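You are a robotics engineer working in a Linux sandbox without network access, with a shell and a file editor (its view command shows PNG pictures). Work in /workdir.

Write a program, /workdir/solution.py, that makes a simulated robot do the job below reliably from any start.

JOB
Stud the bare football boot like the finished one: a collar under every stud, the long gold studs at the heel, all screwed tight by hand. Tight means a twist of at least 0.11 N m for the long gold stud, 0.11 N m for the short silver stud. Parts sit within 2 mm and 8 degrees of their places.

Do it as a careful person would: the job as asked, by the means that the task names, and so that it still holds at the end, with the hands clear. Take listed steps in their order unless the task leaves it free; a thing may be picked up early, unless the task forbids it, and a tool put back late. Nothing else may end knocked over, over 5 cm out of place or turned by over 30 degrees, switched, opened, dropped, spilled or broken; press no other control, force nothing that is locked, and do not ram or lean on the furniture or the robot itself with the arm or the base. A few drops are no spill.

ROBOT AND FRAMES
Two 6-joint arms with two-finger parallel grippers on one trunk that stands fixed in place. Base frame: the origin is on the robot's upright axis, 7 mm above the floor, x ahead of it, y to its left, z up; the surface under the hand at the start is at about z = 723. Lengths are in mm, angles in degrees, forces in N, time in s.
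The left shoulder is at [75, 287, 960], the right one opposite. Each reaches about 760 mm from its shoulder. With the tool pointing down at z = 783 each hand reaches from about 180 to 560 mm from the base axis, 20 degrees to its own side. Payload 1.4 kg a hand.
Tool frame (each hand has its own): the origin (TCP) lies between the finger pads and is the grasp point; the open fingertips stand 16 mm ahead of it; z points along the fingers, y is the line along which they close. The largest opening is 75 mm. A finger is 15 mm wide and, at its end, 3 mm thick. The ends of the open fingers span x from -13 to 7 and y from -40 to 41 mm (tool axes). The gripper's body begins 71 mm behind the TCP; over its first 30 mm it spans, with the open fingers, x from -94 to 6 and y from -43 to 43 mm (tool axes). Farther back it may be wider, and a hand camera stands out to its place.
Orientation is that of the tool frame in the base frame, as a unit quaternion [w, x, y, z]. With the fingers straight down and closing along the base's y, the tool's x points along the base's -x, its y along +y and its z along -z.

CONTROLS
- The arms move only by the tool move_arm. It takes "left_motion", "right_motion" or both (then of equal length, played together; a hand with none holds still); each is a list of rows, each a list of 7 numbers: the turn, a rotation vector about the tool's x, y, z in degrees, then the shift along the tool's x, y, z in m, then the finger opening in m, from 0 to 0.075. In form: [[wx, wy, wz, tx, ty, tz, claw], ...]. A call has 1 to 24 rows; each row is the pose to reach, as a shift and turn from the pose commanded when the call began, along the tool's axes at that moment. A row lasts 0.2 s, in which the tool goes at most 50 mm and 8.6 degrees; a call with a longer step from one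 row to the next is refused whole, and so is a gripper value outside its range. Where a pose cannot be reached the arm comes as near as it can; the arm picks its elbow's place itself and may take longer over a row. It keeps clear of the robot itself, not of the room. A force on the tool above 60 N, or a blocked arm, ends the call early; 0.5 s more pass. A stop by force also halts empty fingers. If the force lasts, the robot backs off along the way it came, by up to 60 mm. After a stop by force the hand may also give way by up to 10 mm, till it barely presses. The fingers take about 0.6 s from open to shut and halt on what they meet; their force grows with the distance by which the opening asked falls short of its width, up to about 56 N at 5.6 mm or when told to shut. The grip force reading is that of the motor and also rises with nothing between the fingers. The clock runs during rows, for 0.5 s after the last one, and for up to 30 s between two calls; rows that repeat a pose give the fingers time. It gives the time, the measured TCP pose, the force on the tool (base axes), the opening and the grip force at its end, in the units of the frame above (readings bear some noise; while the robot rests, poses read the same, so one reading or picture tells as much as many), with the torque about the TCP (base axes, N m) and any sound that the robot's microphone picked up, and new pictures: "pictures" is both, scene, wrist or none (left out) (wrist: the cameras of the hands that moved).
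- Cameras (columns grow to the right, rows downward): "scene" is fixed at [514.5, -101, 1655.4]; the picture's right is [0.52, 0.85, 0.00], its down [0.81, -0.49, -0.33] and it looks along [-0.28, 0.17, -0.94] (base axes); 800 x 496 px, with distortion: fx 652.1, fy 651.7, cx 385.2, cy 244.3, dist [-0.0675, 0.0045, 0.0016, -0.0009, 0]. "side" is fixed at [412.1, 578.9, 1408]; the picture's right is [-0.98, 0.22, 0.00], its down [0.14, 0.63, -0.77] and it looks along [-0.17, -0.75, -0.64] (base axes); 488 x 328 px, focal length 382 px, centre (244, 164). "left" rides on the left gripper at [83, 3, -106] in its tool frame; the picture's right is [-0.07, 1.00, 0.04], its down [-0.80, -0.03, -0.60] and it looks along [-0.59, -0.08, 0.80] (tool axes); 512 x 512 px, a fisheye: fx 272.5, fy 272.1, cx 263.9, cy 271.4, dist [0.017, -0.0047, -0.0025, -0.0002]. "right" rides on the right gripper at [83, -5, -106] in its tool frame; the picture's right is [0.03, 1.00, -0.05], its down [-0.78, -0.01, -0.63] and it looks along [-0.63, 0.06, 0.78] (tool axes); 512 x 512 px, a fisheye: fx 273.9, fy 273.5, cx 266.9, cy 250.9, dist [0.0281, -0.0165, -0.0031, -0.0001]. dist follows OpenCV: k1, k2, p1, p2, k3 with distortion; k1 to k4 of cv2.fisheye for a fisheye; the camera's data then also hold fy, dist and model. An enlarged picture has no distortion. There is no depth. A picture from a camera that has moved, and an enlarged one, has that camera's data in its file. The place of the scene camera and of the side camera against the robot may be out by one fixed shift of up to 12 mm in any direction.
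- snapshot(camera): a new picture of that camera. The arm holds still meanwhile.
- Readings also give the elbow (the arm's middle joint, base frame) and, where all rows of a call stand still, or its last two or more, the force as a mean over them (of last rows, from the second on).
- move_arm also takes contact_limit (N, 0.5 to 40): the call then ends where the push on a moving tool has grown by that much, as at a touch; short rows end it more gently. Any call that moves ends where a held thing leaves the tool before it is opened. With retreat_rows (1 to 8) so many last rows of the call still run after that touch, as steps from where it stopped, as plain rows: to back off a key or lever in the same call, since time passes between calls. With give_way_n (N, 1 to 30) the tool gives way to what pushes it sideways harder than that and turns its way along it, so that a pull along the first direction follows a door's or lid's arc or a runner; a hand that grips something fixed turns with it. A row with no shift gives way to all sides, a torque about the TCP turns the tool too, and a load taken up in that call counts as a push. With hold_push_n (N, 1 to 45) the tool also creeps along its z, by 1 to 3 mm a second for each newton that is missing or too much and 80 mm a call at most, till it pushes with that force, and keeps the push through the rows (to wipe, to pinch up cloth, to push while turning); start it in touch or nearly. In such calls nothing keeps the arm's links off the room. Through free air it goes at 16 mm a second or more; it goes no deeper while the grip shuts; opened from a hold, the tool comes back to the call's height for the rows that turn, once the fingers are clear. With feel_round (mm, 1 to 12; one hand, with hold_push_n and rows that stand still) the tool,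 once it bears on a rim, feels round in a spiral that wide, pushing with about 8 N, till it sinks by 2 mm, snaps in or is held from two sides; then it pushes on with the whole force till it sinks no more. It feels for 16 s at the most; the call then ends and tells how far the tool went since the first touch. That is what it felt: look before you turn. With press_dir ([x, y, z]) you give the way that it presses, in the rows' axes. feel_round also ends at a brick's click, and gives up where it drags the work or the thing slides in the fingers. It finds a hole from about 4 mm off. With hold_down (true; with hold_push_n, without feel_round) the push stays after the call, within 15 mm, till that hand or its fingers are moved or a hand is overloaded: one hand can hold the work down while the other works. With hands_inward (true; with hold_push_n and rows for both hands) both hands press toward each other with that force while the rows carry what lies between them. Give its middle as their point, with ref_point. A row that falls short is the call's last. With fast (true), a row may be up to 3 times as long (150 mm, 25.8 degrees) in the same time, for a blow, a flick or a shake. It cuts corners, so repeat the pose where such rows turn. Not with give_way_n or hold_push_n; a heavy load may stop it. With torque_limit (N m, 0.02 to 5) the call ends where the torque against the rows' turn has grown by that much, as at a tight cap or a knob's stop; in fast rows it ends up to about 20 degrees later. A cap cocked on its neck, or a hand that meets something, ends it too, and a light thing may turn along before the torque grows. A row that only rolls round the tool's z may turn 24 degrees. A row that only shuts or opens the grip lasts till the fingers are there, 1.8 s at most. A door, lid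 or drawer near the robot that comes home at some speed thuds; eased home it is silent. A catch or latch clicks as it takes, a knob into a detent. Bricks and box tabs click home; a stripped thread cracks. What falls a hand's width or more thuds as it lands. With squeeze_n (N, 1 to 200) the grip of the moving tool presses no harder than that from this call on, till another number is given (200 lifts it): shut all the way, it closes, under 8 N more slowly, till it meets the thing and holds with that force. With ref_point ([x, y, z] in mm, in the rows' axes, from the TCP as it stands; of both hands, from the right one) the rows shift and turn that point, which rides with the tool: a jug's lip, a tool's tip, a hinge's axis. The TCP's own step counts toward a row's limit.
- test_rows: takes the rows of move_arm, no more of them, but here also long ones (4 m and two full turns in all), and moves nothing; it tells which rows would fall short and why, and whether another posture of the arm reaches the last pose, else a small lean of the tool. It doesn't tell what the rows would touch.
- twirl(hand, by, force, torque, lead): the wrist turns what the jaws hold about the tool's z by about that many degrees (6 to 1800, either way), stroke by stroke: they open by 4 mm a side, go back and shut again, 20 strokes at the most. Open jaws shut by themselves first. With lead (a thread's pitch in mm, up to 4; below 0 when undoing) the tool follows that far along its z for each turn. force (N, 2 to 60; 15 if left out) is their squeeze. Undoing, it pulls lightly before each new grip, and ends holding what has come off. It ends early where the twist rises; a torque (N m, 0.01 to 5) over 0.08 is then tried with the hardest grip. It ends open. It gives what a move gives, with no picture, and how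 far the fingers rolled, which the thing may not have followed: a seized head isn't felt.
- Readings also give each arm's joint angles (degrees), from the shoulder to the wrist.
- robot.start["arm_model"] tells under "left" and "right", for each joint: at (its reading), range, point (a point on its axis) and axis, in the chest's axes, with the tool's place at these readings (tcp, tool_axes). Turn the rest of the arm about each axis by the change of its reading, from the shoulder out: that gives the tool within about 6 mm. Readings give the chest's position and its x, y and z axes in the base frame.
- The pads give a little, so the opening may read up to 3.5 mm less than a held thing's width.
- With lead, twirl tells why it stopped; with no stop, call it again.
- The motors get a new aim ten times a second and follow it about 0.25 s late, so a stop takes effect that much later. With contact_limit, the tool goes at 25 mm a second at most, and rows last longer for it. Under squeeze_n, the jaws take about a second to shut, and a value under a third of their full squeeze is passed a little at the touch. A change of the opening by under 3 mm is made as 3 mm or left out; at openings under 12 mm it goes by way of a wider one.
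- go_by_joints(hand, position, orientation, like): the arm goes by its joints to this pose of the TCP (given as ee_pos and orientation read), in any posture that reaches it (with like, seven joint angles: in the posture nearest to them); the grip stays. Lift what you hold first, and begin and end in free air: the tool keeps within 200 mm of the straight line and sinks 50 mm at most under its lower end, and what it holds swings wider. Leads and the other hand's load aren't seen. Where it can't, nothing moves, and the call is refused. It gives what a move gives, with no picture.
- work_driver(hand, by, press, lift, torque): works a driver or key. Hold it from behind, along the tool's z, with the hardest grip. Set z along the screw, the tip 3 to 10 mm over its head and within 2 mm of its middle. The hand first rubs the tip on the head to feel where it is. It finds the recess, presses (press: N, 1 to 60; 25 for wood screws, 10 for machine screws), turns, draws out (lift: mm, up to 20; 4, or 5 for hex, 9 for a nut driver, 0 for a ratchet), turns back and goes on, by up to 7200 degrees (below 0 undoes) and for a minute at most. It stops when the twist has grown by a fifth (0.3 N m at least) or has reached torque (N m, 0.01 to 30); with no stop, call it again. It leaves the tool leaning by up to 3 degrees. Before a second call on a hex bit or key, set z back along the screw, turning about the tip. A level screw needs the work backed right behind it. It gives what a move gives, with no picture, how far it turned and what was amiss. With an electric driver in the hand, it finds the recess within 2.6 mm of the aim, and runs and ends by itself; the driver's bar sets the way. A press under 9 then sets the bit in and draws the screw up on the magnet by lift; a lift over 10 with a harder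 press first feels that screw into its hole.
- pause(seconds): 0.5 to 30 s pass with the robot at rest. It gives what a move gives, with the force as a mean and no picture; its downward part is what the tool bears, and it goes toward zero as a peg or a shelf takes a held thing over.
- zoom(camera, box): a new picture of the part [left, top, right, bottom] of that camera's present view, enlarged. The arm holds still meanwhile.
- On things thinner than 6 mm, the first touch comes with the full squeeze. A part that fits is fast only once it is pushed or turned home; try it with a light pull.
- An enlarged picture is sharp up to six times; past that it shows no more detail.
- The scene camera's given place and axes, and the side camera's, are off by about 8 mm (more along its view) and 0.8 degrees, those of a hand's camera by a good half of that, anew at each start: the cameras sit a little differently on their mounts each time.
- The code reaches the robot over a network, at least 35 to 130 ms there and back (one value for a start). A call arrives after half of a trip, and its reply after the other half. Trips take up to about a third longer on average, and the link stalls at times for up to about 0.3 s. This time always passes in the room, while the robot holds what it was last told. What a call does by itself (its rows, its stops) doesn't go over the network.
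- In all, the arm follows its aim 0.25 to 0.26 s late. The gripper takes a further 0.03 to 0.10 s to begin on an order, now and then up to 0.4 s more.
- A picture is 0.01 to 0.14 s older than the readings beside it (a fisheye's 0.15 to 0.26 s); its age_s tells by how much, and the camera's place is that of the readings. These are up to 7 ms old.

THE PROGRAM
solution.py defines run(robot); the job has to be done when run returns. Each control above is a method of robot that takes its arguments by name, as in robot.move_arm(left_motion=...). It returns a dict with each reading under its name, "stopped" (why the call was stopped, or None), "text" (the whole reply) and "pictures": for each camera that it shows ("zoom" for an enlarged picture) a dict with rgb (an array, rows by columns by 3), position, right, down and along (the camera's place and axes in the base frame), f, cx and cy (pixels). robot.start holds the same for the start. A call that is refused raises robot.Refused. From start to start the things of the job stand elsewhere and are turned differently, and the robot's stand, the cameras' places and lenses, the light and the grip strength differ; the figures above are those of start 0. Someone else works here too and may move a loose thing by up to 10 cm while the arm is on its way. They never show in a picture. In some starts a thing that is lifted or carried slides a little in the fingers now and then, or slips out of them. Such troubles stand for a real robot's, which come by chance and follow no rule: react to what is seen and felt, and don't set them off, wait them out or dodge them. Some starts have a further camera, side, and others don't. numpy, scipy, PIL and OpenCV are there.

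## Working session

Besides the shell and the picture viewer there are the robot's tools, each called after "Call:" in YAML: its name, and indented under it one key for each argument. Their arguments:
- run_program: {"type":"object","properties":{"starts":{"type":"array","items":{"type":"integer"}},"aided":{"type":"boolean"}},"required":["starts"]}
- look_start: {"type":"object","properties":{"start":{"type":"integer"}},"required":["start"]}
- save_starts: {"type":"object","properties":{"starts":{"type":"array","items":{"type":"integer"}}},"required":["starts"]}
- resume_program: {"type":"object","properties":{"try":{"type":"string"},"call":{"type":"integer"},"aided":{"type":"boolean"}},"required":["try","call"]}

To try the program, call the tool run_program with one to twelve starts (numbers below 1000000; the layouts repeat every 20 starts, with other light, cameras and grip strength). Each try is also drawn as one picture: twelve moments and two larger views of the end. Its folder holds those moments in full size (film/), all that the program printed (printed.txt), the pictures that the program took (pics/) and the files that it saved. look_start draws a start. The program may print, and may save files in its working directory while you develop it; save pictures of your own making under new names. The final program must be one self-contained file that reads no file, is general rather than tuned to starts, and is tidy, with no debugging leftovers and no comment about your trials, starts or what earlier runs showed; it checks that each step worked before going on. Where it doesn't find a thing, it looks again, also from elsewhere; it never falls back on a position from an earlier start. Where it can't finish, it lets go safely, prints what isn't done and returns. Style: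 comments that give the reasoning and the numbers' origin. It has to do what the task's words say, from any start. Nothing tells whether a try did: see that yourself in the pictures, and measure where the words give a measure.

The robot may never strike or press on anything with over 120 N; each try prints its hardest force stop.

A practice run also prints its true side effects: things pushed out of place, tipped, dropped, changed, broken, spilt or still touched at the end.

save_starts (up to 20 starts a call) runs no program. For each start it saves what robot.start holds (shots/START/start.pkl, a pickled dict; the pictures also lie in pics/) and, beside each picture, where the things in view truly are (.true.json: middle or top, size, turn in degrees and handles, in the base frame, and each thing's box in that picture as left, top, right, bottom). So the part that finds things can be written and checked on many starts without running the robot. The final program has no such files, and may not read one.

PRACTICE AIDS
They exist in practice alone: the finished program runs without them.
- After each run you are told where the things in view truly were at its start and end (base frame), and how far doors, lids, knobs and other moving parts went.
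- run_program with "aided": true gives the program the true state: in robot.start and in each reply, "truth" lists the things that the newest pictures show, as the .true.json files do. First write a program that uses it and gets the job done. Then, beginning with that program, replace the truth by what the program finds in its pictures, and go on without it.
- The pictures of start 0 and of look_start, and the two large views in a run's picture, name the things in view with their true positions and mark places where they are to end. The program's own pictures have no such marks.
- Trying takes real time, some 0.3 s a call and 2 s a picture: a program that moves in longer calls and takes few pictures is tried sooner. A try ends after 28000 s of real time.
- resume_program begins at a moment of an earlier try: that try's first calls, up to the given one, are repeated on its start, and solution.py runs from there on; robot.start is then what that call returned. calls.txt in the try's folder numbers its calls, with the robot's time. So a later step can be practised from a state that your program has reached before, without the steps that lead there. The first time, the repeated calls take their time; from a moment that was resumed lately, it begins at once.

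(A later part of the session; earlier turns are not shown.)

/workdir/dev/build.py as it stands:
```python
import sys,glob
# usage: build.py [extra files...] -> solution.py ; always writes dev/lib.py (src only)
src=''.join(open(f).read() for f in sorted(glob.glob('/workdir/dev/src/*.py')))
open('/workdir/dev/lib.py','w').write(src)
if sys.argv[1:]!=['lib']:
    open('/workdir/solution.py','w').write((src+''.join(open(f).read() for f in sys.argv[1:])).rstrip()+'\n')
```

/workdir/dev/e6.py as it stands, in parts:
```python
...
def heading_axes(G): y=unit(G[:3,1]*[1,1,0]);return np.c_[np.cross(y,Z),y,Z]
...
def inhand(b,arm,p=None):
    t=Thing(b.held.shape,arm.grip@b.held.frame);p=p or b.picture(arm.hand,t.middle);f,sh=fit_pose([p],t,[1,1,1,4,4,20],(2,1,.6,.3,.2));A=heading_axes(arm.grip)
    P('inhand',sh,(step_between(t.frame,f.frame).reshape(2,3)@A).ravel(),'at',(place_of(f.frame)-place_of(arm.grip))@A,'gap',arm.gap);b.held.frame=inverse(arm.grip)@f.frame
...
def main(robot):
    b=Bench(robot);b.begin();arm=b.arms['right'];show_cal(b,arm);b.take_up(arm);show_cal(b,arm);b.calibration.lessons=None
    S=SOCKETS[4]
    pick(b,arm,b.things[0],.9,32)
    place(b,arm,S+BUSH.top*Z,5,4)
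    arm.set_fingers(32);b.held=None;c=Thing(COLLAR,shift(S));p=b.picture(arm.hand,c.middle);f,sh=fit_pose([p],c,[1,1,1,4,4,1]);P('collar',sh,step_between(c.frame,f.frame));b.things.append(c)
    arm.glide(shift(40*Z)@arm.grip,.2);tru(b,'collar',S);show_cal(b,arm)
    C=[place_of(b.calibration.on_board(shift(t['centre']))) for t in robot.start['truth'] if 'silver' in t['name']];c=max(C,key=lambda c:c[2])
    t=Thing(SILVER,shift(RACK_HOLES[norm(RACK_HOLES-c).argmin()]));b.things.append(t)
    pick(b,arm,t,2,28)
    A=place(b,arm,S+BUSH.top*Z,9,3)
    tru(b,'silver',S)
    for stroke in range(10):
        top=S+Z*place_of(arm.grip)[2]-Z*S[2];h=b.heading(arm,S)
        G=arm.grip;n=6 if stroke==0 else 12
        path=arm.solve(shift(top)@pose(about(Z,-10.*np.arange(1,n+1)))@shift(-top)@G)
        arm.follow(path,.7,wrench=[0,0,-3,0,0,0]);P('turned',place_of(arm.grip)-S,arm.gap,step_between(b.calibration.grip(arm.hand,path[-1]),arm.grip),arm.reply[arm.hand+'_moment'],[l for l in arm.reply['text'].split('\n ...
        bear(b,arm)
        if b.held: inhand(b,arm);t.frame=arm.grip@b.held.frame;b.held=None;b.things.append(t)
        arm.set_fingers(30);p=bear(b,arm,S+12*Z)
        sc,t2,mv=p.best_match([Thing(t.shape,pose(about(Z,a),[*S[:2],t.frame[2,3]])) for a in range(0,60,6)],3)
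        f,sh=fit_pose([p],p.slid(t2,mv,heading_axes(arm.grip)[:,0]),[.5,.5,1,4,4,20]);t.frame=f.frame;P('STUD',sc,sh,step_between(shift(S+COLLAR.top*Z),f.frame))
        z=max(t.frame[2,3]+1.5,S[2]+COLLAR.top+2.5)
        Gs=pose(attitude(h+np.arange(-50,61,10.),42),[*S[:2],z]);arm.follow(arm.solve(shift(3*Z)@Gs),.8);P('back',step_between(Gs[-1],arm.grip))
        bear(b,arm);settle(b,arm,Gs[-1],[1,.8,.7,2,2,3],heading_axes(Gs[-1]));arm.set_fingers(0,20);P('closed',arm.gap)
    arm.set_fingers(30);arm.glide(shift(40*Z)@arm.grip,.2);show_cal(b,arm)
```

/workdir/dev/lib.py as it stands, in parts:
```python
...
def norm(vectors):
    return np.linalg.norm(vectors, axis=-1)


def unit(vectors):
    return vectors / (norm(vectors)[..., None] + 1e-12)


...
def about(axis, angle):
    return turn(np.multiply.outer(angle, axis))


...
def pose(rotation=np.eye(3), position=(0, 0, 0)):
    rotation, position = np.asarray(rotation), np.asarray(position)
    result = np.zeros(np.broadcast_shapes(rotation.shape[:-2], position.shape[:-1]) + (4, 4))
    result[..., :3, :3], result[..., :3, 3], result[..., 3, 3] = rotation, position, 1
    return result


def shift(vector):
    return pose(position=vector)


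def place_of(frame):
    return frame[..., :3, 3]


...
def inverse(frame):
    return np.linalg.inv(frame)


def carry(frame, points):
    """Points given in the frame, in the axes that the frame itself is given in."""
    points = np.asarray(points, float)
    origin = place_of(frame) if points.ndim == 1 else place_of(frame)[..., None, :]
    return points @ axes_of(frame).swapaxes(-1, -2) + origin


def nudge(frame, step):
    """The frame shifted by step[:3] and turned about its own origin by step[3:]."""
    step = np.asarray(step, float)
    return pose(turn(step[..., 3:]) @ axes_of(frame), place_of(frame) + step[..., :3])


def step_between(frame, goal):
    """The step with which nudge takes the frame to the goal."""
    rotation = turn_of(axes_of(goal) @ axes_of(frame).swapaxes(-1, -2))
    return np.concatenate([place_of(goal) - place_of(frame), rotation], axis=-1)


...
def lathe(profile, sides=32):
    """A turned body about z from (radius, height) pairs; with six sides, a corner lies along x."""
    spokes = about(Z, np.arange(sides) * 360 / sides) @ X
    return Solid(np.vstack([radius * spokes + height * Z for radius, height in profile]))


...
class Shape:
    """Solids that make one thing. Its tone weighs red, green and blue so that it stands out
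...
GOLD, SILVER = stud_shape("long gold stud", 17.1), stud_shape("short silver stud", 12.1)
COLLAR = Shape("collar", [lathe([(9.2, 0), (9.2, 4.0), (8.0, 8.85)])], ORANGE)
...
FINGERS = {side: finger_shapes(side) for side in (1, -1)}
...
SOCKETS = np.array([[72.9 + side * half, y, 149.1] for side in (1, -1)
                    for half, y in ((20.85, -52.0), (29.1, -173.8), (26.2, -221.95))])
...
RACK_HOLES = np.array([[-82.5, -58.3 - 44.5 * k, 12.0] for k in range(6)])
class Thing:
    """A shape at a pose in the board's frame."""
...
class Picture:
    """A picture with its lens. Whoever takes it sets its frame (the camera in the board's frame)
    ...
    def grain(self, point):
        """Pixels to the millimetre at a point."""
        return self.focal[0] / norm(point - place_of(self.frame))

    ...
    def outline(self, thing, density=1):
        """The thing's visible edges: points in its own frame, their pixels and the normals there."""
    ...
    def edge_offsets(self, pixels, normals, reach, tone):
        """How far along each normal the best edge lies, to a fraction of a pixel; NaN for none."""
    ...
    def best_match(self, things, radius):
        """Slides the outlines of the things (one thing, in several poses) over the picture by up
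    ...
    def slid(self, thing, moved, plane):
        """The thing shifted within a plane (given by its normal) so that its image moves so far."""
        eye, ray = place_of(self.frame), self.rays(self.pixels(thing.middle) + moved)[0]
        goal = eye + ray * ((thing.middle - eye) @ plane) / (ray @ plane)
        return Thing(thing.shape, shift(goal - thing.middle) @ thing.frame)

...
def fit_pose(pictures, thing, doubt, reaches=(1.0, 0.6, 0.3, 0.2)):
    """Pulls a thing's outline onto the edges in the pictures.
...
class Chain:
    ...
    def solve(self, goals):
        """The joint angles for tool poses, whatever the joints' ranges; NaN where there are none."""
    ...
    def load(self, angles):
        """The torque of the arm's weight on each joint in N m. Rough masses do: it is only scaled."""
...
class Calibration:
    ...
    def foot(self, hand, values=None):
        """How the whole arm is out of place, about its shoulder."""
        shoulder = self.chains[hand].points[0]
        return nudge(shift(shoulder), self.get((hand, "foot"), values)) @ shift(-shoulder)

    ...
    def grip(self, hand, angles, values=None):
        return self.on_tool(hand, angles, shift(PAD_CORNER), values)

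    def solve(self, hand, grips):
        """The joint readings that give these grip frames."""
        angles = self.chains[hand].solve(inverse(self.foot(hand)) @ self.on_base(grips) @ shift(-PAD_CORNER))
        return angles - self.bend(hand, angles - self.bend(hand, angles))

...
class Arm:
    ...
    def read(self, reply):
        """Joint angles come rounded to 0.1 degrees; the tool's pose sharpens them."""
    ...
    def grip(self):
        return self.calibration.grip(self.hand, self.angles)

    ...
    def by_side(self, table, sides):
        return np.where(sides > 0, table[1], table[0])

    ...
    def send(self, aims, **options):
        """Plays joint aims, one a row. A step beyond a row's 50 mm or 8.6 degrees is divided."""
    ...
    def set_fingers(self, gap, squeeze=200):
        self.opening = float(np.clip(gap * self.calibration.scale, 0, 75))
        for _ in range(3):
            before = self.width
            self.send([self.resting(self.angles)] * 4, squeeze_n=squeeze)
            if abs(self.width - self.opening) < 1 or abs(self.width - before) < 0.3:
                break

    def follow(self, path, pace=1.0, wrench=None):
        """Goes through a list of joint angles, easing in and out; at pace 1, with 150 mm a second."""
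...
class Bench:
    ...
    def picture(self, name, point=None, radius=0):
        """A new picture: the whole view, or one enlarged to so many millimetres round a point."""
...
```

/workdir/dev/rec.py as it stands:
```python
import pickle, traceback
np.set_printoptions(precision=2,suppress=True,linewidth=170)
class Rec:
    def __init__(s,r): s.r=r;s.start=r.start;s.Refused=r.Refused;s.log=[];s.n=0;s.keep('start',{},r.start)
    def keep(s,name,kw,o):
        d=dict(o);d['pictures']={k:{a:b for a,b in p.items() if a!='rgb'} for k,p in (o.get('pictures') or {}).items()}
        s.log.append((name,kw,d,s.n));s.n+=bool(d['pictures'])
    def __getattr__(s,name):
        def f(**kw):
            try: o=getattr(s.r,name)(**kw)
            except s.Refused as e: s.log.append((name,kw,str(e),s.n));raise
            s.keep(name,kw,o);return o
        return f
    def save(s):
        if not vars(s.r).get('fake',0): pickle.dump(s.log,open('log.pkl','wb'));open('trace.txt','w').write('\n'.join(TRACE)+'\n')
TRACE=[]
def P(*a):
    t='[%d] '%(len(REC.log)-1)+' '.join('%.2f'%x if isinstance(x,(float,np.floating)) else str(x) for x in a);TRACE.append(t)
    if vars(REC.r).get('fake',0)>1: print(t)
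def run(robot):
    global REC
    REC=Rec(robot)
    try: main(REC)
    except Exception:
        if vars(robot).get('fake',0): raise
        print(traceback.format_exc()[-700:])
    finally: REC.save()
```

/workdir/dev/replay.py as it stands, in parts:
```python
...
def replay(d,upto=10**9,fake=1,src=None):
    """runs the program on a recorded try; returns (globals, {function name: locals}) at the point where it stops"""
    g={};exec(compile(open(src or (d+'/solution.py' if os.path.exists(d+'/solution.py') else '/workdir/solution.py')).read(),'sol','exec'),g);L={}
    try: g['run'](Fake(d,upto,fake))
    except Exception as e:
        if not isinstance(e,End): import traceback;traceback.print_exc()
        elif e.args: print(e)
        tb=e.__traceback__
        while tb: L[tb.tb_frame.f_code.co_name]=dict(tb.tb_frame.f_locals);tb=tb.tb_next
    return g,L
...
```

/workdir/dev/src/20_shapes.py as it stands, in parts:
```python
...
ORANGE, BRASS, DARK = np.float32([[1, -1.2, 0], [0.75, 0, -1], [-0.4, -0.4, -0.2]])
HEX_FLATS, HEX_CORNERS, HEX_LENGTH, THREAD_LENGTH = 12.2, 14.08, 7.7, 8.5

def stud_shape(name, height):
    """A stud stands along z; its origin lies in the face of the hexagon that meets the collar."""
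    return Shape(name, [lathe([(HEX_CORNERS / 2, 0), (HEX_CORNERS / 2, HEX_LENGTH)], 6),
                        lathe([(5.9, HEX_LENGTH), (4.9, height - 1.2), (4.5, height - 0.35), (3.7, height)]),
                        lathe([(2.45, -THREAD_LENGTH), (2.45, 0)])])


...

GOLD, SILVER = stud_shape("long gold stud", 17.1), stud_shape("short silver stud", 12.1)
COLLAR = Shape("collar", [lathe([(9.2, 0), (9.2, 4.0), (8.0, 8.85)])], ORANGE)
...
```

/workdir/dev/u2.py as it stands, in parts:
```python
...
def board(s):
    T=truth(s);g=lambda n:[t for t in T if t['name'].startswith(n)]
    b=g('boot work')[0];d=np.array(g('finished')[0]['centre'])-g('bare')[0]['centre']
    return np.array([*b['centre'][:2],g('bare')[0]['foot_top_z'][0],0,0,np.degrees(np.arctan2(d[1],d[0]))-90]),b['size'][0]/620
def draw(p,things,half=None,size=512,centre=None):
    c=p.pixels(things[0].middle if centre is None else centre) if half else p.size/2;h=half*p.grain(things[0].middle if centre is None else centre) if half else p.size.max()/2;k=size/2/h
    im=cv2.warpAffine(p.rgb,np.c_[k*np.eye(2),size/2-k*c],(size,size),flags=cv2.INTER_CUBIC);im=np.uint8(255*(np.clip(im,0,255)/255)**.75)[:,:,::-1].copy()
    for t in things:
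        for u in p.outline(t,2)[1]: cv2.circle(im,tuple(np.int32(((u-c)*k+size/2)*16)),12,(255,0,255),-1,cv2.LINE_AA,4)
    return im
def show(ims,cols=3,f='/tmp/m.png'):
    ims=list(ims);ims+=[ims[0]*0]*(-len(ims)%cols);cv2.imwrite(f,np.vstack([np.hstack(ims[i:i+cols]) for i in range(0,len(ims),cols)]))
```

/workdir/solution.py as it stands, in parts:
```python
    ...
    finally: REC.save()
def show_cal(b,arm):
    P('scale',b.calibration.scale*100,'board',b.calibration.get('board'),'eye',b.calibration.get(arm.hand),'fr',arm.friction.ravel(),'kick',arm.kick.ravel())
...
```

View /tmp/m.png

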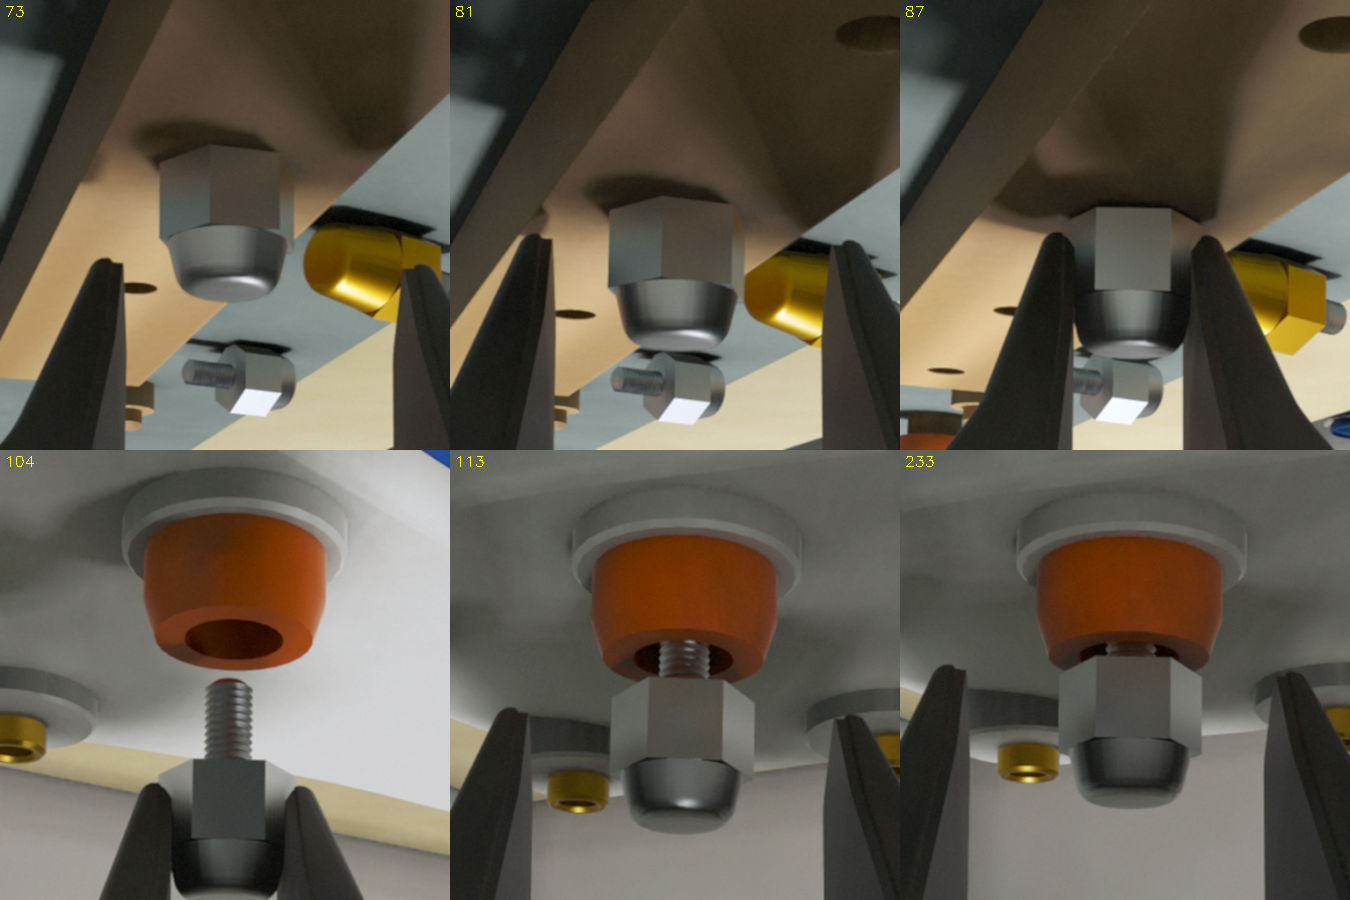

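```bash
cd /workdir && cat >> dev/replay.py <<'E'
E
cat > /tmp/a.py <<'E'
from replay import *
import lib
d='/workdir/runs/011_start2'
src=open(d+'/solution.py').read().replace("def show_cal","PICS={}\n_op=Bench.picture\ndef _p(s,*a,**k):\n    p=_op(s,*a,**k);PICS[len(REC.log)-1]=p;p.grip=s.arms['right'].grip;p.angles=s.arms['right'].angles;p.sides=s.arms['right'].sides.copy();p.before=p.frame;return p\nBench.picture=_p\ndef show_cal",1)
open('/tmp/s.py','w').write(src)
t=time.time();g,L=replay(d,src='/tmp/s.py');print(time.time()-t)
out={}
for k,p in g['PICS'].items():
    q=Picture.__new__(Picture);q.__dict__.update({a:b for a,b in p.__dict__.items() if a!='screens'});q.screens=[];out[k]=q
pickle.dump(out,open('/tmp/pics11.pkl','wb'));print(list(out))
E
dev/py /tmp/a.py
cat > /tmp/b.py <<'E'
from u2 import *
Pz=pickle.load(open('/tmp/pics11.pkl','rb'));S=SOCKETS[4];ims=[]
for k,z in ((113,4.68),(233,2.37)):
    p=Pz[k];c,sh=fit_pose([p],Thing(COLLAR,shift(S)),[.3,.3,.3,.1,.1,.1]);print(sh,place_of(c.frame)-S,p.size,p.grain(S))
    ims.append(draw(p,[Thing(SILVER,pose(about(Z,-2),S+(8.85+z)*Z)),c],17,700))
show(ims,2)
E
dev/py /tmp/b.py
```

```text
9.484514236450195
[5, 8, 9, 11, 12, 14, 15, 17, 18, 20, 21, 23, 25, 27, 29, 31, 32, 37, 38, 41, 42, 44, 47, 49, 50, 55, 56, 59, 60, 62, 63, 65, 70, 72, 73, 80, 81, 86, 87, 89, 91, 93, 94, 103, 104, 106, 107, 110, 111, 113, 116, 125, 127, 130, 137, 139, 142, 148, 150, 153, 159, 161, 164, 170, 172, 175, 182, 184, 187, 195, 197, 200, 214, 216, 219, 231, 233, 236]
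0.7916666666666666 [ 0.42 -0.25 -0.22] [512 512] 11.057456828894326
0.71875 [ 0.16 -0.12 -0.12] [512 512] 11.154158620427255
```

View /tmp/m.png

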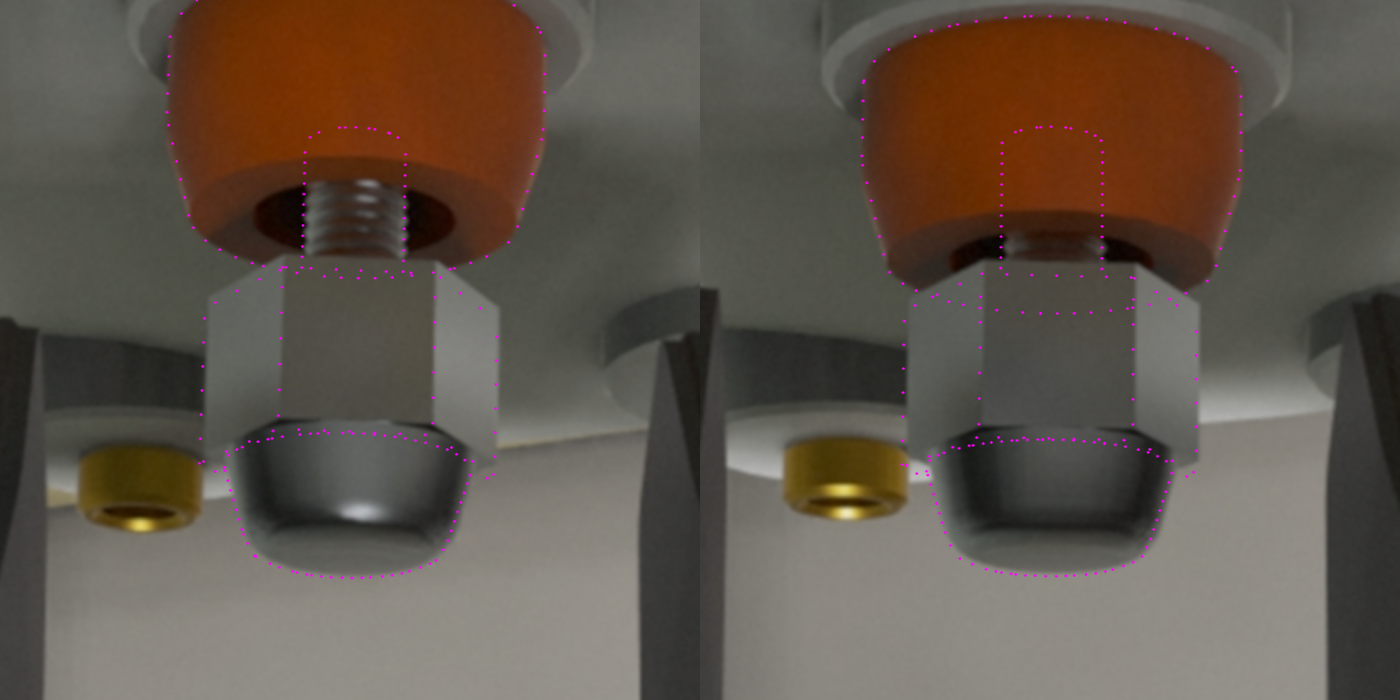

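```bash
cd /workdir && cat > /tmp/b.py <<'E'
from u2 import *
from scipy.optimize import minimize
Pz=pickle.load(open('/tmp/pics11.pkl','rb'));S=SOCKETS[4];ims=[]
def mk(v):
    rc,hl,r0,r1,h,tl,tr=v
    return Shape('s',[lathe([(rc,0),(rc,hl)],6),lathe([(r0,hl),(r1,h-1.2),(r1-.4,h-.35),(r1-1.2,h)]),lathe([(tr,-tl),(tr,0)])])
v=np.array([7.0,7.7,5.9,4.9,12.6,9.,2.45]);sh0=mk(v);cases=[]
for k,z in ((113,4.2),(161,3.4),(233,1.9)):
    p=Pz[k];p.screens=[Thing(COLLAR,shift(S-.5*Z))];cases.append([p,pose(about(Z,-2),S+(8.85+z)*Z),[.15,.15,1,.5,.5,5]])
for k in (94,104):
    p=Pz[k];p.screens=[Thing(s[0],p.grip@shift(sd*5.6*Y)) for sd,s in FINGERS.items()];y=np.degrees(np.arctan2(p.grip[1,1],p.grip[0,1]))
    cases.append([p,pose(about(Z,y),place_of(p.grip)-2.5*Z),[.3,.3,1,2,2,5]])
for c in cases:
    f,sh=fit_pose([c[0]],Thing(sh0,c[1]),c[2]);print(sh,step_between(c[1],f.frame));ims.append(draw(c[0],[f],15,450))
    pts,px,n=c[0].outline(f,3);o=c[0].edge_offsets(px,n,5,None)/c[0].grain(f.middle);r=norm(pts[:,:2]);z=pts[:,2]
    G={'hexbot':(abs(z)<.01)&(r>5),'hextop':(abs(z-7.7)<.01)&(r>6),'hexside':(z>.1)&(z<7.6),'cone lo':(z>7.8)&(z<9.5),'cone hi':(z>9.5)&(z<11.4),'shoulder':(z>11.4)&(z<12.5),'top':z>12.5,'thr':(z<-.1)&(z>-8.9),'tip':z<-8.9}
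    print('   ',{a:round(float(np.nanmedian(o[m])),2) for a,m in G.items() if np.isfinite(o[m]).any()})
show(ims,3)
E
dev/py /tmp/b.py
```

```text
0.9301075268817204 [ 0.    0.14 -0.14  0.16  0.35  0.92]
    {'hexbot': 0.03, 'hextop': 0.07, 'hexside': -0.0, 'cone lo': 0.03, 'cone hi': 0.01, 'shoulder': -0.03, 'top': 0.0, 'thr': -0.03}
0.9234972677595629 [-0.21  0.26 -0.18  0.07  0.23 -1.05]
    {'hexbot': 0.05, 'hextop': 0.08, 'hexside': -0.0, 'cone lo': 0.07, 'cone hi': 0.1, 'shoulder': -0.0, 'top': -0.01, 'thr': -0.02}
0.8806818181818182 [-0.12  0.28 -0.14  0.28  0.27  0.33]
    {'hexbot': 0.03, 'hextop': 0.08, 'hexside': -0.01, 'cone lo': 0.11, 'cone hi': 0.12, 'shoulder': -0.01, 'top': -0.01}
0.48148148148148145 [ 0.75  0.54  0.49  4.66 -8.53  2.57]
    {'hexbot': -0.0, 'hextop': -0.28, 'hexside': -0.01, 'cone hi': 0.28, 'thr': -0.08, 'tip': 0.01}
0.4065934065934066 [-0.04 -0.08  0.05 -0.26  0.08  0.94]
    {'hexbot': 0.05, 'hextop': -0.02, 'hexside': -0.01, 'shoulder': 0.46, 'top': -0.01, 'thr': -0.13, 'tip': 0.06}
```

View /tmp/m.png

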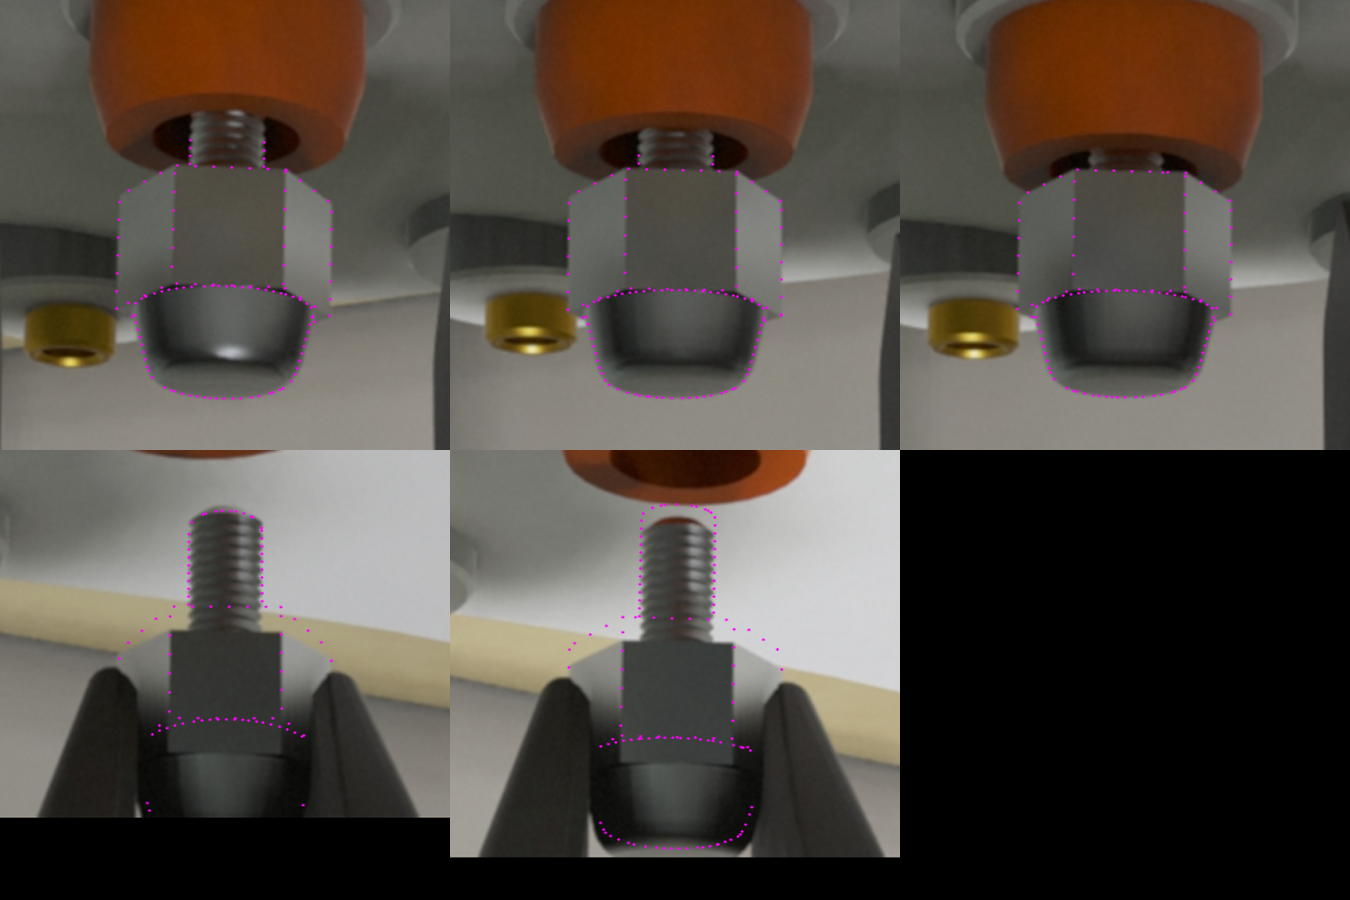

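```bash
cd /workdir && python3 - <<'E'
s=open('/tmp/b.py').read()
s=s.replace("place_of(p.grip)-2.5*Z","place_of(p.grip)-.8*Z").replace("5.9,4.9,12.6,9.,2.45","5.95,4.95,12.6,9.,2.4")
s=s.replace("for c in cases:","""cases=cases[3:]
for k in (73,81):
    p=Pz[k];t=Thing(sh0,shift(RACK_HOLES[2]));sc,t,mv=p.best_match([Thing(sh0,pose(about(Z,a),RACK_HOLES[2])) for a in range(0,60,6)],3);t=p.slid(t,mv,unit((t.middle-place_of(p.frame))*[1,1,0]));print(sc,place_of(t.frame)-RACK_HOLES[2]);cases.append([p,t.frame,[.3,.3,1,2,2,5]])
for c in cases:""")
s=s.replace("show(ims,3)","""p=Pz[73];B,sc_=board(2);Bi=inverse(nudge(pose(),B))
for c,yaw,h in (([261,-97,741],56,17.6),([278,-26,741],-114,12.6)):
    v[4]=h;s_=mk(v);c=carry(Bi,c)/sc_;c[2]=6.1
    T=[Thing(s_,pose(about(Z,a)@about(Y,90)@about(Z,b),c)@shift(-s_.middle)) for a in range(0,360,8) for b in (0,30)]
    sc,t,mv=p.best_match(T,3);print(sc,T.index(t)//2*8,T.index(t)%2);t=p.slid(t,mv,unit(c-place_of(p.frame)));f,sh=fit_pose([p],t,[1,1,1,5,5,5]);print(sh,f.middle,f.frame[:3,:3]);ims.append(draw(p,[f],17,450))
show(ims,3)""")
open('/tmp/b.py','w').write(s)
E
dev/py /tmp/b.py
```

```text
0.40575820207595825 [0. 0. 0.]
0.3716892600059509 [ 0.  0. -0.]
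0.8098591549295775 [ 0.12  0.09 -0.55 -0.41  2.3   1.61]
    {'hexbot': 0.07, 'hextop': 0.09, 'hexside': 0.0, 'thr': -0.09, 'tip': -0.04}
0.7218543046357616 [-0.3  -0.18 -0.46 -2.65  3.49  1.57]
    {'hexbot': 0.02, 'hextop': 0.06, 'hexside': -0.01, 'cone hi': 0.17, 'shoulder': 0.06, 'thr': -0.09, 'tip': 0.02}
0.7030567685589519 [ 0.18 -0.32  0.03 -0.52  0.41  6.03]
    {'hexbot': 0.01, 'hextop': 0.08, 'hexside': -0.02, 'cone lo': 0.07, 'cone hi': 0.1, 'shoulder': -0.04, 'top': -0.02, 'thr': 0.38, 'tip': -0.43}
0.703862660944206 [ 0.14 -0.58  0.24 -0.53  0.54 -5.92]
    {'hexbot': 0.01, 'hextop': 0.09, 'hexside': -0.03, 'cone lo': 0.07, 'cone hi': 0.11, 'shoulder': -0.05, 'top': -0.02, 'thr': -0.07, 'tip': 0.01}
0.41208869218826294 336 0
0.592391304347826 [-122.28  -94.33    4.59] [[ 0.01  0.36  0.93]
 [ 0.05  0.93 -0.36]
 [-1.    0.05 -0.01]]
0.47196367383003235 168 0
0.8009049773755657 [-119.07  -25.28    5.46] [[-0.01 -0.23 -0.97]
 [ 0.01 -0.97  0.23]
 [-1.   -0.01  0.01]]
```

View /tmp/m.png

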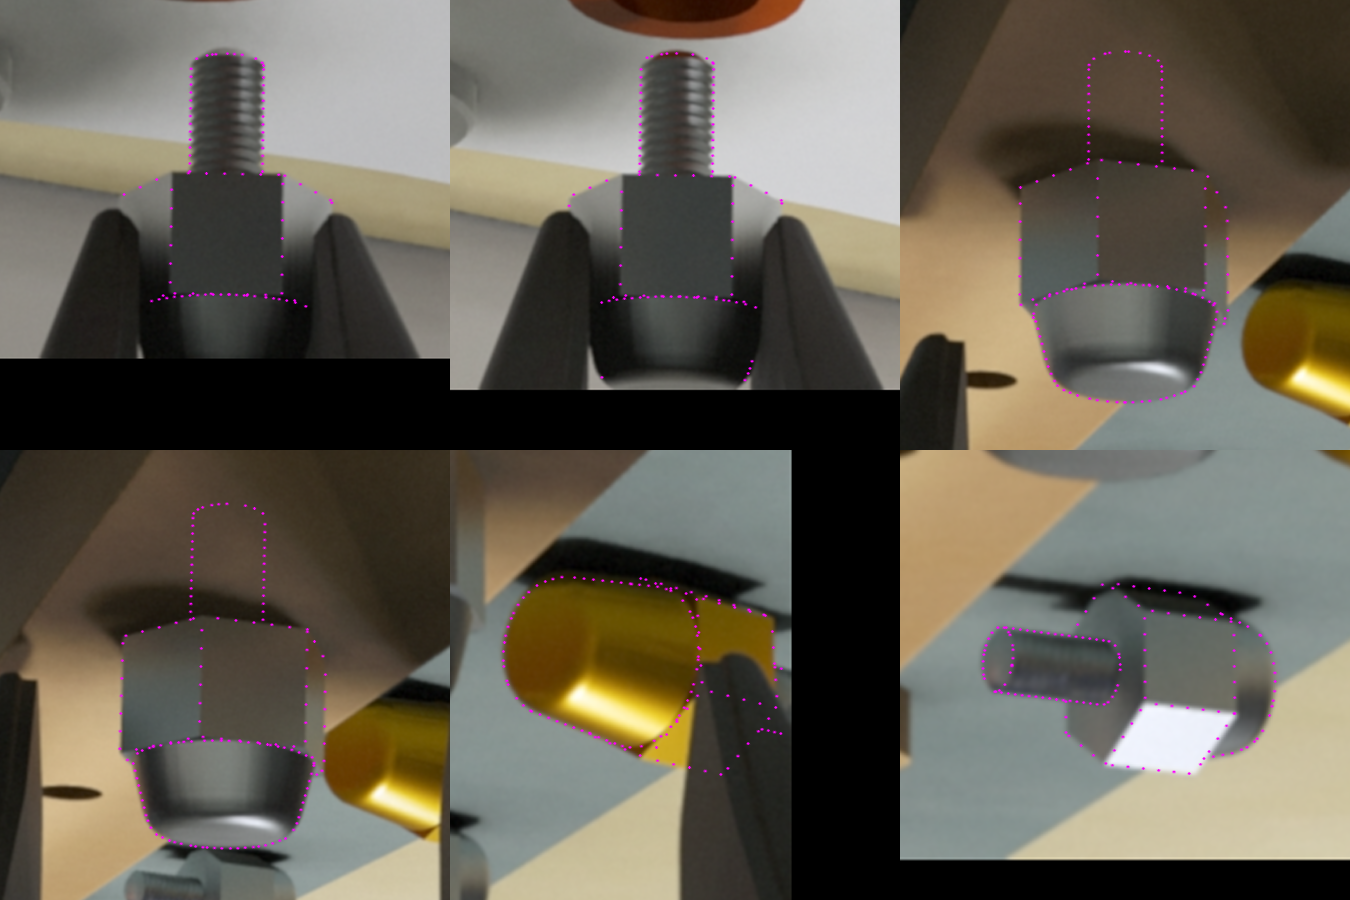

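```bash
cd /workdir && python3 - <<'E'
s=open('dev/src/20_shapes.py').read()
s=s.replace("12.2, 14.08, 7.7, 8.5","12.1, 14.0, 7.8, 9.2")
s=s.replace("[(5.9, HEX_LENGTH), (4.9, height - 1.2), (4.5, height - 0.35), (3.7, height)]","[(6.0, HEX_LENGTH), (5.05, height - 1.2), (4.5, height - 0.35), (3.7, height)]")
s=s.replace("[(2.45, -THREAD_LENGTH), (2.45, 0)]","[(1.9, -THREAD_LENGTH), (2.35, 0.5 - THREAD_LENGTH), (2.35, 0)]")
s=s.replace('stud", 17.1)','stud", 17.6)').replace('stud", 12.1)','stud", 12.6)')
open('dev/src/20_shapes.py','w').write(s)
s=open('dev/e6.py').read()
s=s.replace("""p=p or b.picture(arm.hand,t.middle);f,sh=fit_pose([p],t,[1,1,1,4,4,20],(2,1,.6,.3,.2));A=heading_axes(arm.grip)""","""p=p or b.picture(arm.hand,t.middle);A=heading_axes(arm.grip)
    if t.shape is not COLLAR:
        z=t.frame[:3,2];y=unit(np.cross(z,arm.grip[:3,1]));t.frame[:3,:3]=np.c_[np.cross(y,z),y,z]
    sc,t2,mv=p.best_match([t],3);f,sh=fit_pose([p],p.slid(t,mv,A[:,0]),[.3,.1,1,2,2,10] if t.shape is not COLLAR else [.1,.1,1,1,1,1])""")
s=s.replace("for stroke in range(10):","extra=[20,20,35,56]\n    for stroke in range(30):")
s=s.replace("        arm.follow(path,.7,wrench=[0,0,-3,0,0,0]);","""        if stroke>3 and t.frame[2,3]-S[2]-COLLAR.top<.45:
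            fine=arm.solve(shift(top)@pose(about(Z,-4.*np.arange(1,31)))@shift(-top)@G)
            for j,q in enumerate(fine):
                tr=q-(fine[j-1] if j else arm.angles);arm.sides=np.sign(tr);arm.send([q+arm.sides*(arm.PLAY+arm.by_side(arm.friction,arm.sides))])
                tau=(q-arm.angles)*arm.STIFFNESS
                P('   fine',4*j+4,'gap',arm.gap,'lag',step_between(b.calibration.grip(arm.hand,q),arm.grip),'tw',tau@tr/4,arm.reply[arm.hand+'_moment'],arm.reply[arm.hand+'_grip_force'],[l for l in arm.reply['text'].split('\\n') if not l.startswith(('time','left','right','chest'))])
            if not extra: break
            sq=extra.pop(0)
        else: arm.follow(path,1.2,wrench=[0,0,-3,0,0,0]);sq=12
        """).replace("arm.set_fingers(0,20)","arm.set_fingers(0,sq)")
open('dev/e6.py','w').write(s)
E
python3 dev/build.py dev/rec.py dev/e6.py
```

```text
(no output)
```

Call:
run_program:
  starts: [2]
  aided: true

```text
start 2: the program ran to its end; ended at 660 s after 491 calls; force stops 0; side effects: none; picture: runs/012_start2/film.png
truly, at the start (base frame, mm): stud collar middle [321.0, 116.0, 746.0], turned -101.0 degrees; stud collar middle [310.0, 63.0, 746.0], turned -101.0 degrees; stud collar middle [299.0, 11.0, 746.0], turned -101.0 degrees; stud collar middle [373.0, 105.0, 746.0], turned -101.0 degrees; stud collar middle [363.0, 53.0, 746.0], turned -101.0 degrees; stud collar middle [352.0, 0.0, 746.0], turned -101.0 degrees; long gold stud middle [261.0, -97.0, 741.0], turned 56.0 degrees; long gold stud middle [340.0, -226.0, 741.0], turned -31.0 degrees; short silver stud middle [278.0, -26.0, 741.0], turned -114.0 degrees; short silver stud middle [289.0, -153.0, 750.0], turned -101.0 degrees; short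 silver stud middle [226.0, -218.0, 741.0], turned 53.0 degrees; short silver stud middle [226.0, -269.0, 741.0], turned -100.0 degrees; bare football boot middle [443.0, -182.0, 813.0], turned -101.0 degrees; finished football boot middle [503.0, 119.0, 824.0], turned -101.0 degrees; boot work board middle [400.0, -24.0, 737.0], turned -101.0 degrees
truly, at the end (base frame, mm): stud collar middle [321.0, 116.0, 746.0], turned -101.0 degrees; stud collar middle [310.0, 64.0, 746.0], turned -101.0 degrees; stud collar middle [407.0, -203.0, 891.0], turned -146.0 degrees; stud collar middle [373.0, 106.0, 746.0], turned -101.0 degrees; stud collar middle [363.0, 53.0, 746.0], turned -101.0 degrees; stud collar middle [352.0, 0.0, 746.0], turned -101.0 degrees; long gold stud middle [261.0, -97.0, 741.0], turned 56.0 degrees; long gold stud middle [340.0, -226.0, 741.0], turned -31.0 degrees; short silver stud middle [278.0, -26.0, 741.0], turned -114.0 degrees; short silver stud middle [408.0, -203.0, 897.0], turned -73.0 degrees; short silver stud middle [226.0, -218.0, 741.0], turned 53.0 degrees; short silver stud middle [226.0, -268.0, 741.0], turned -100.0 degrees; bare football boot middle [442.0, -182.0, 813.0], turned -102.0 degrees; boot work board middle [400.0, -24.0, 737.0], turned -101.0 degrees; finished football boot middle [503.0, 119.0, 824.0], turned -101.0 degrees
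```

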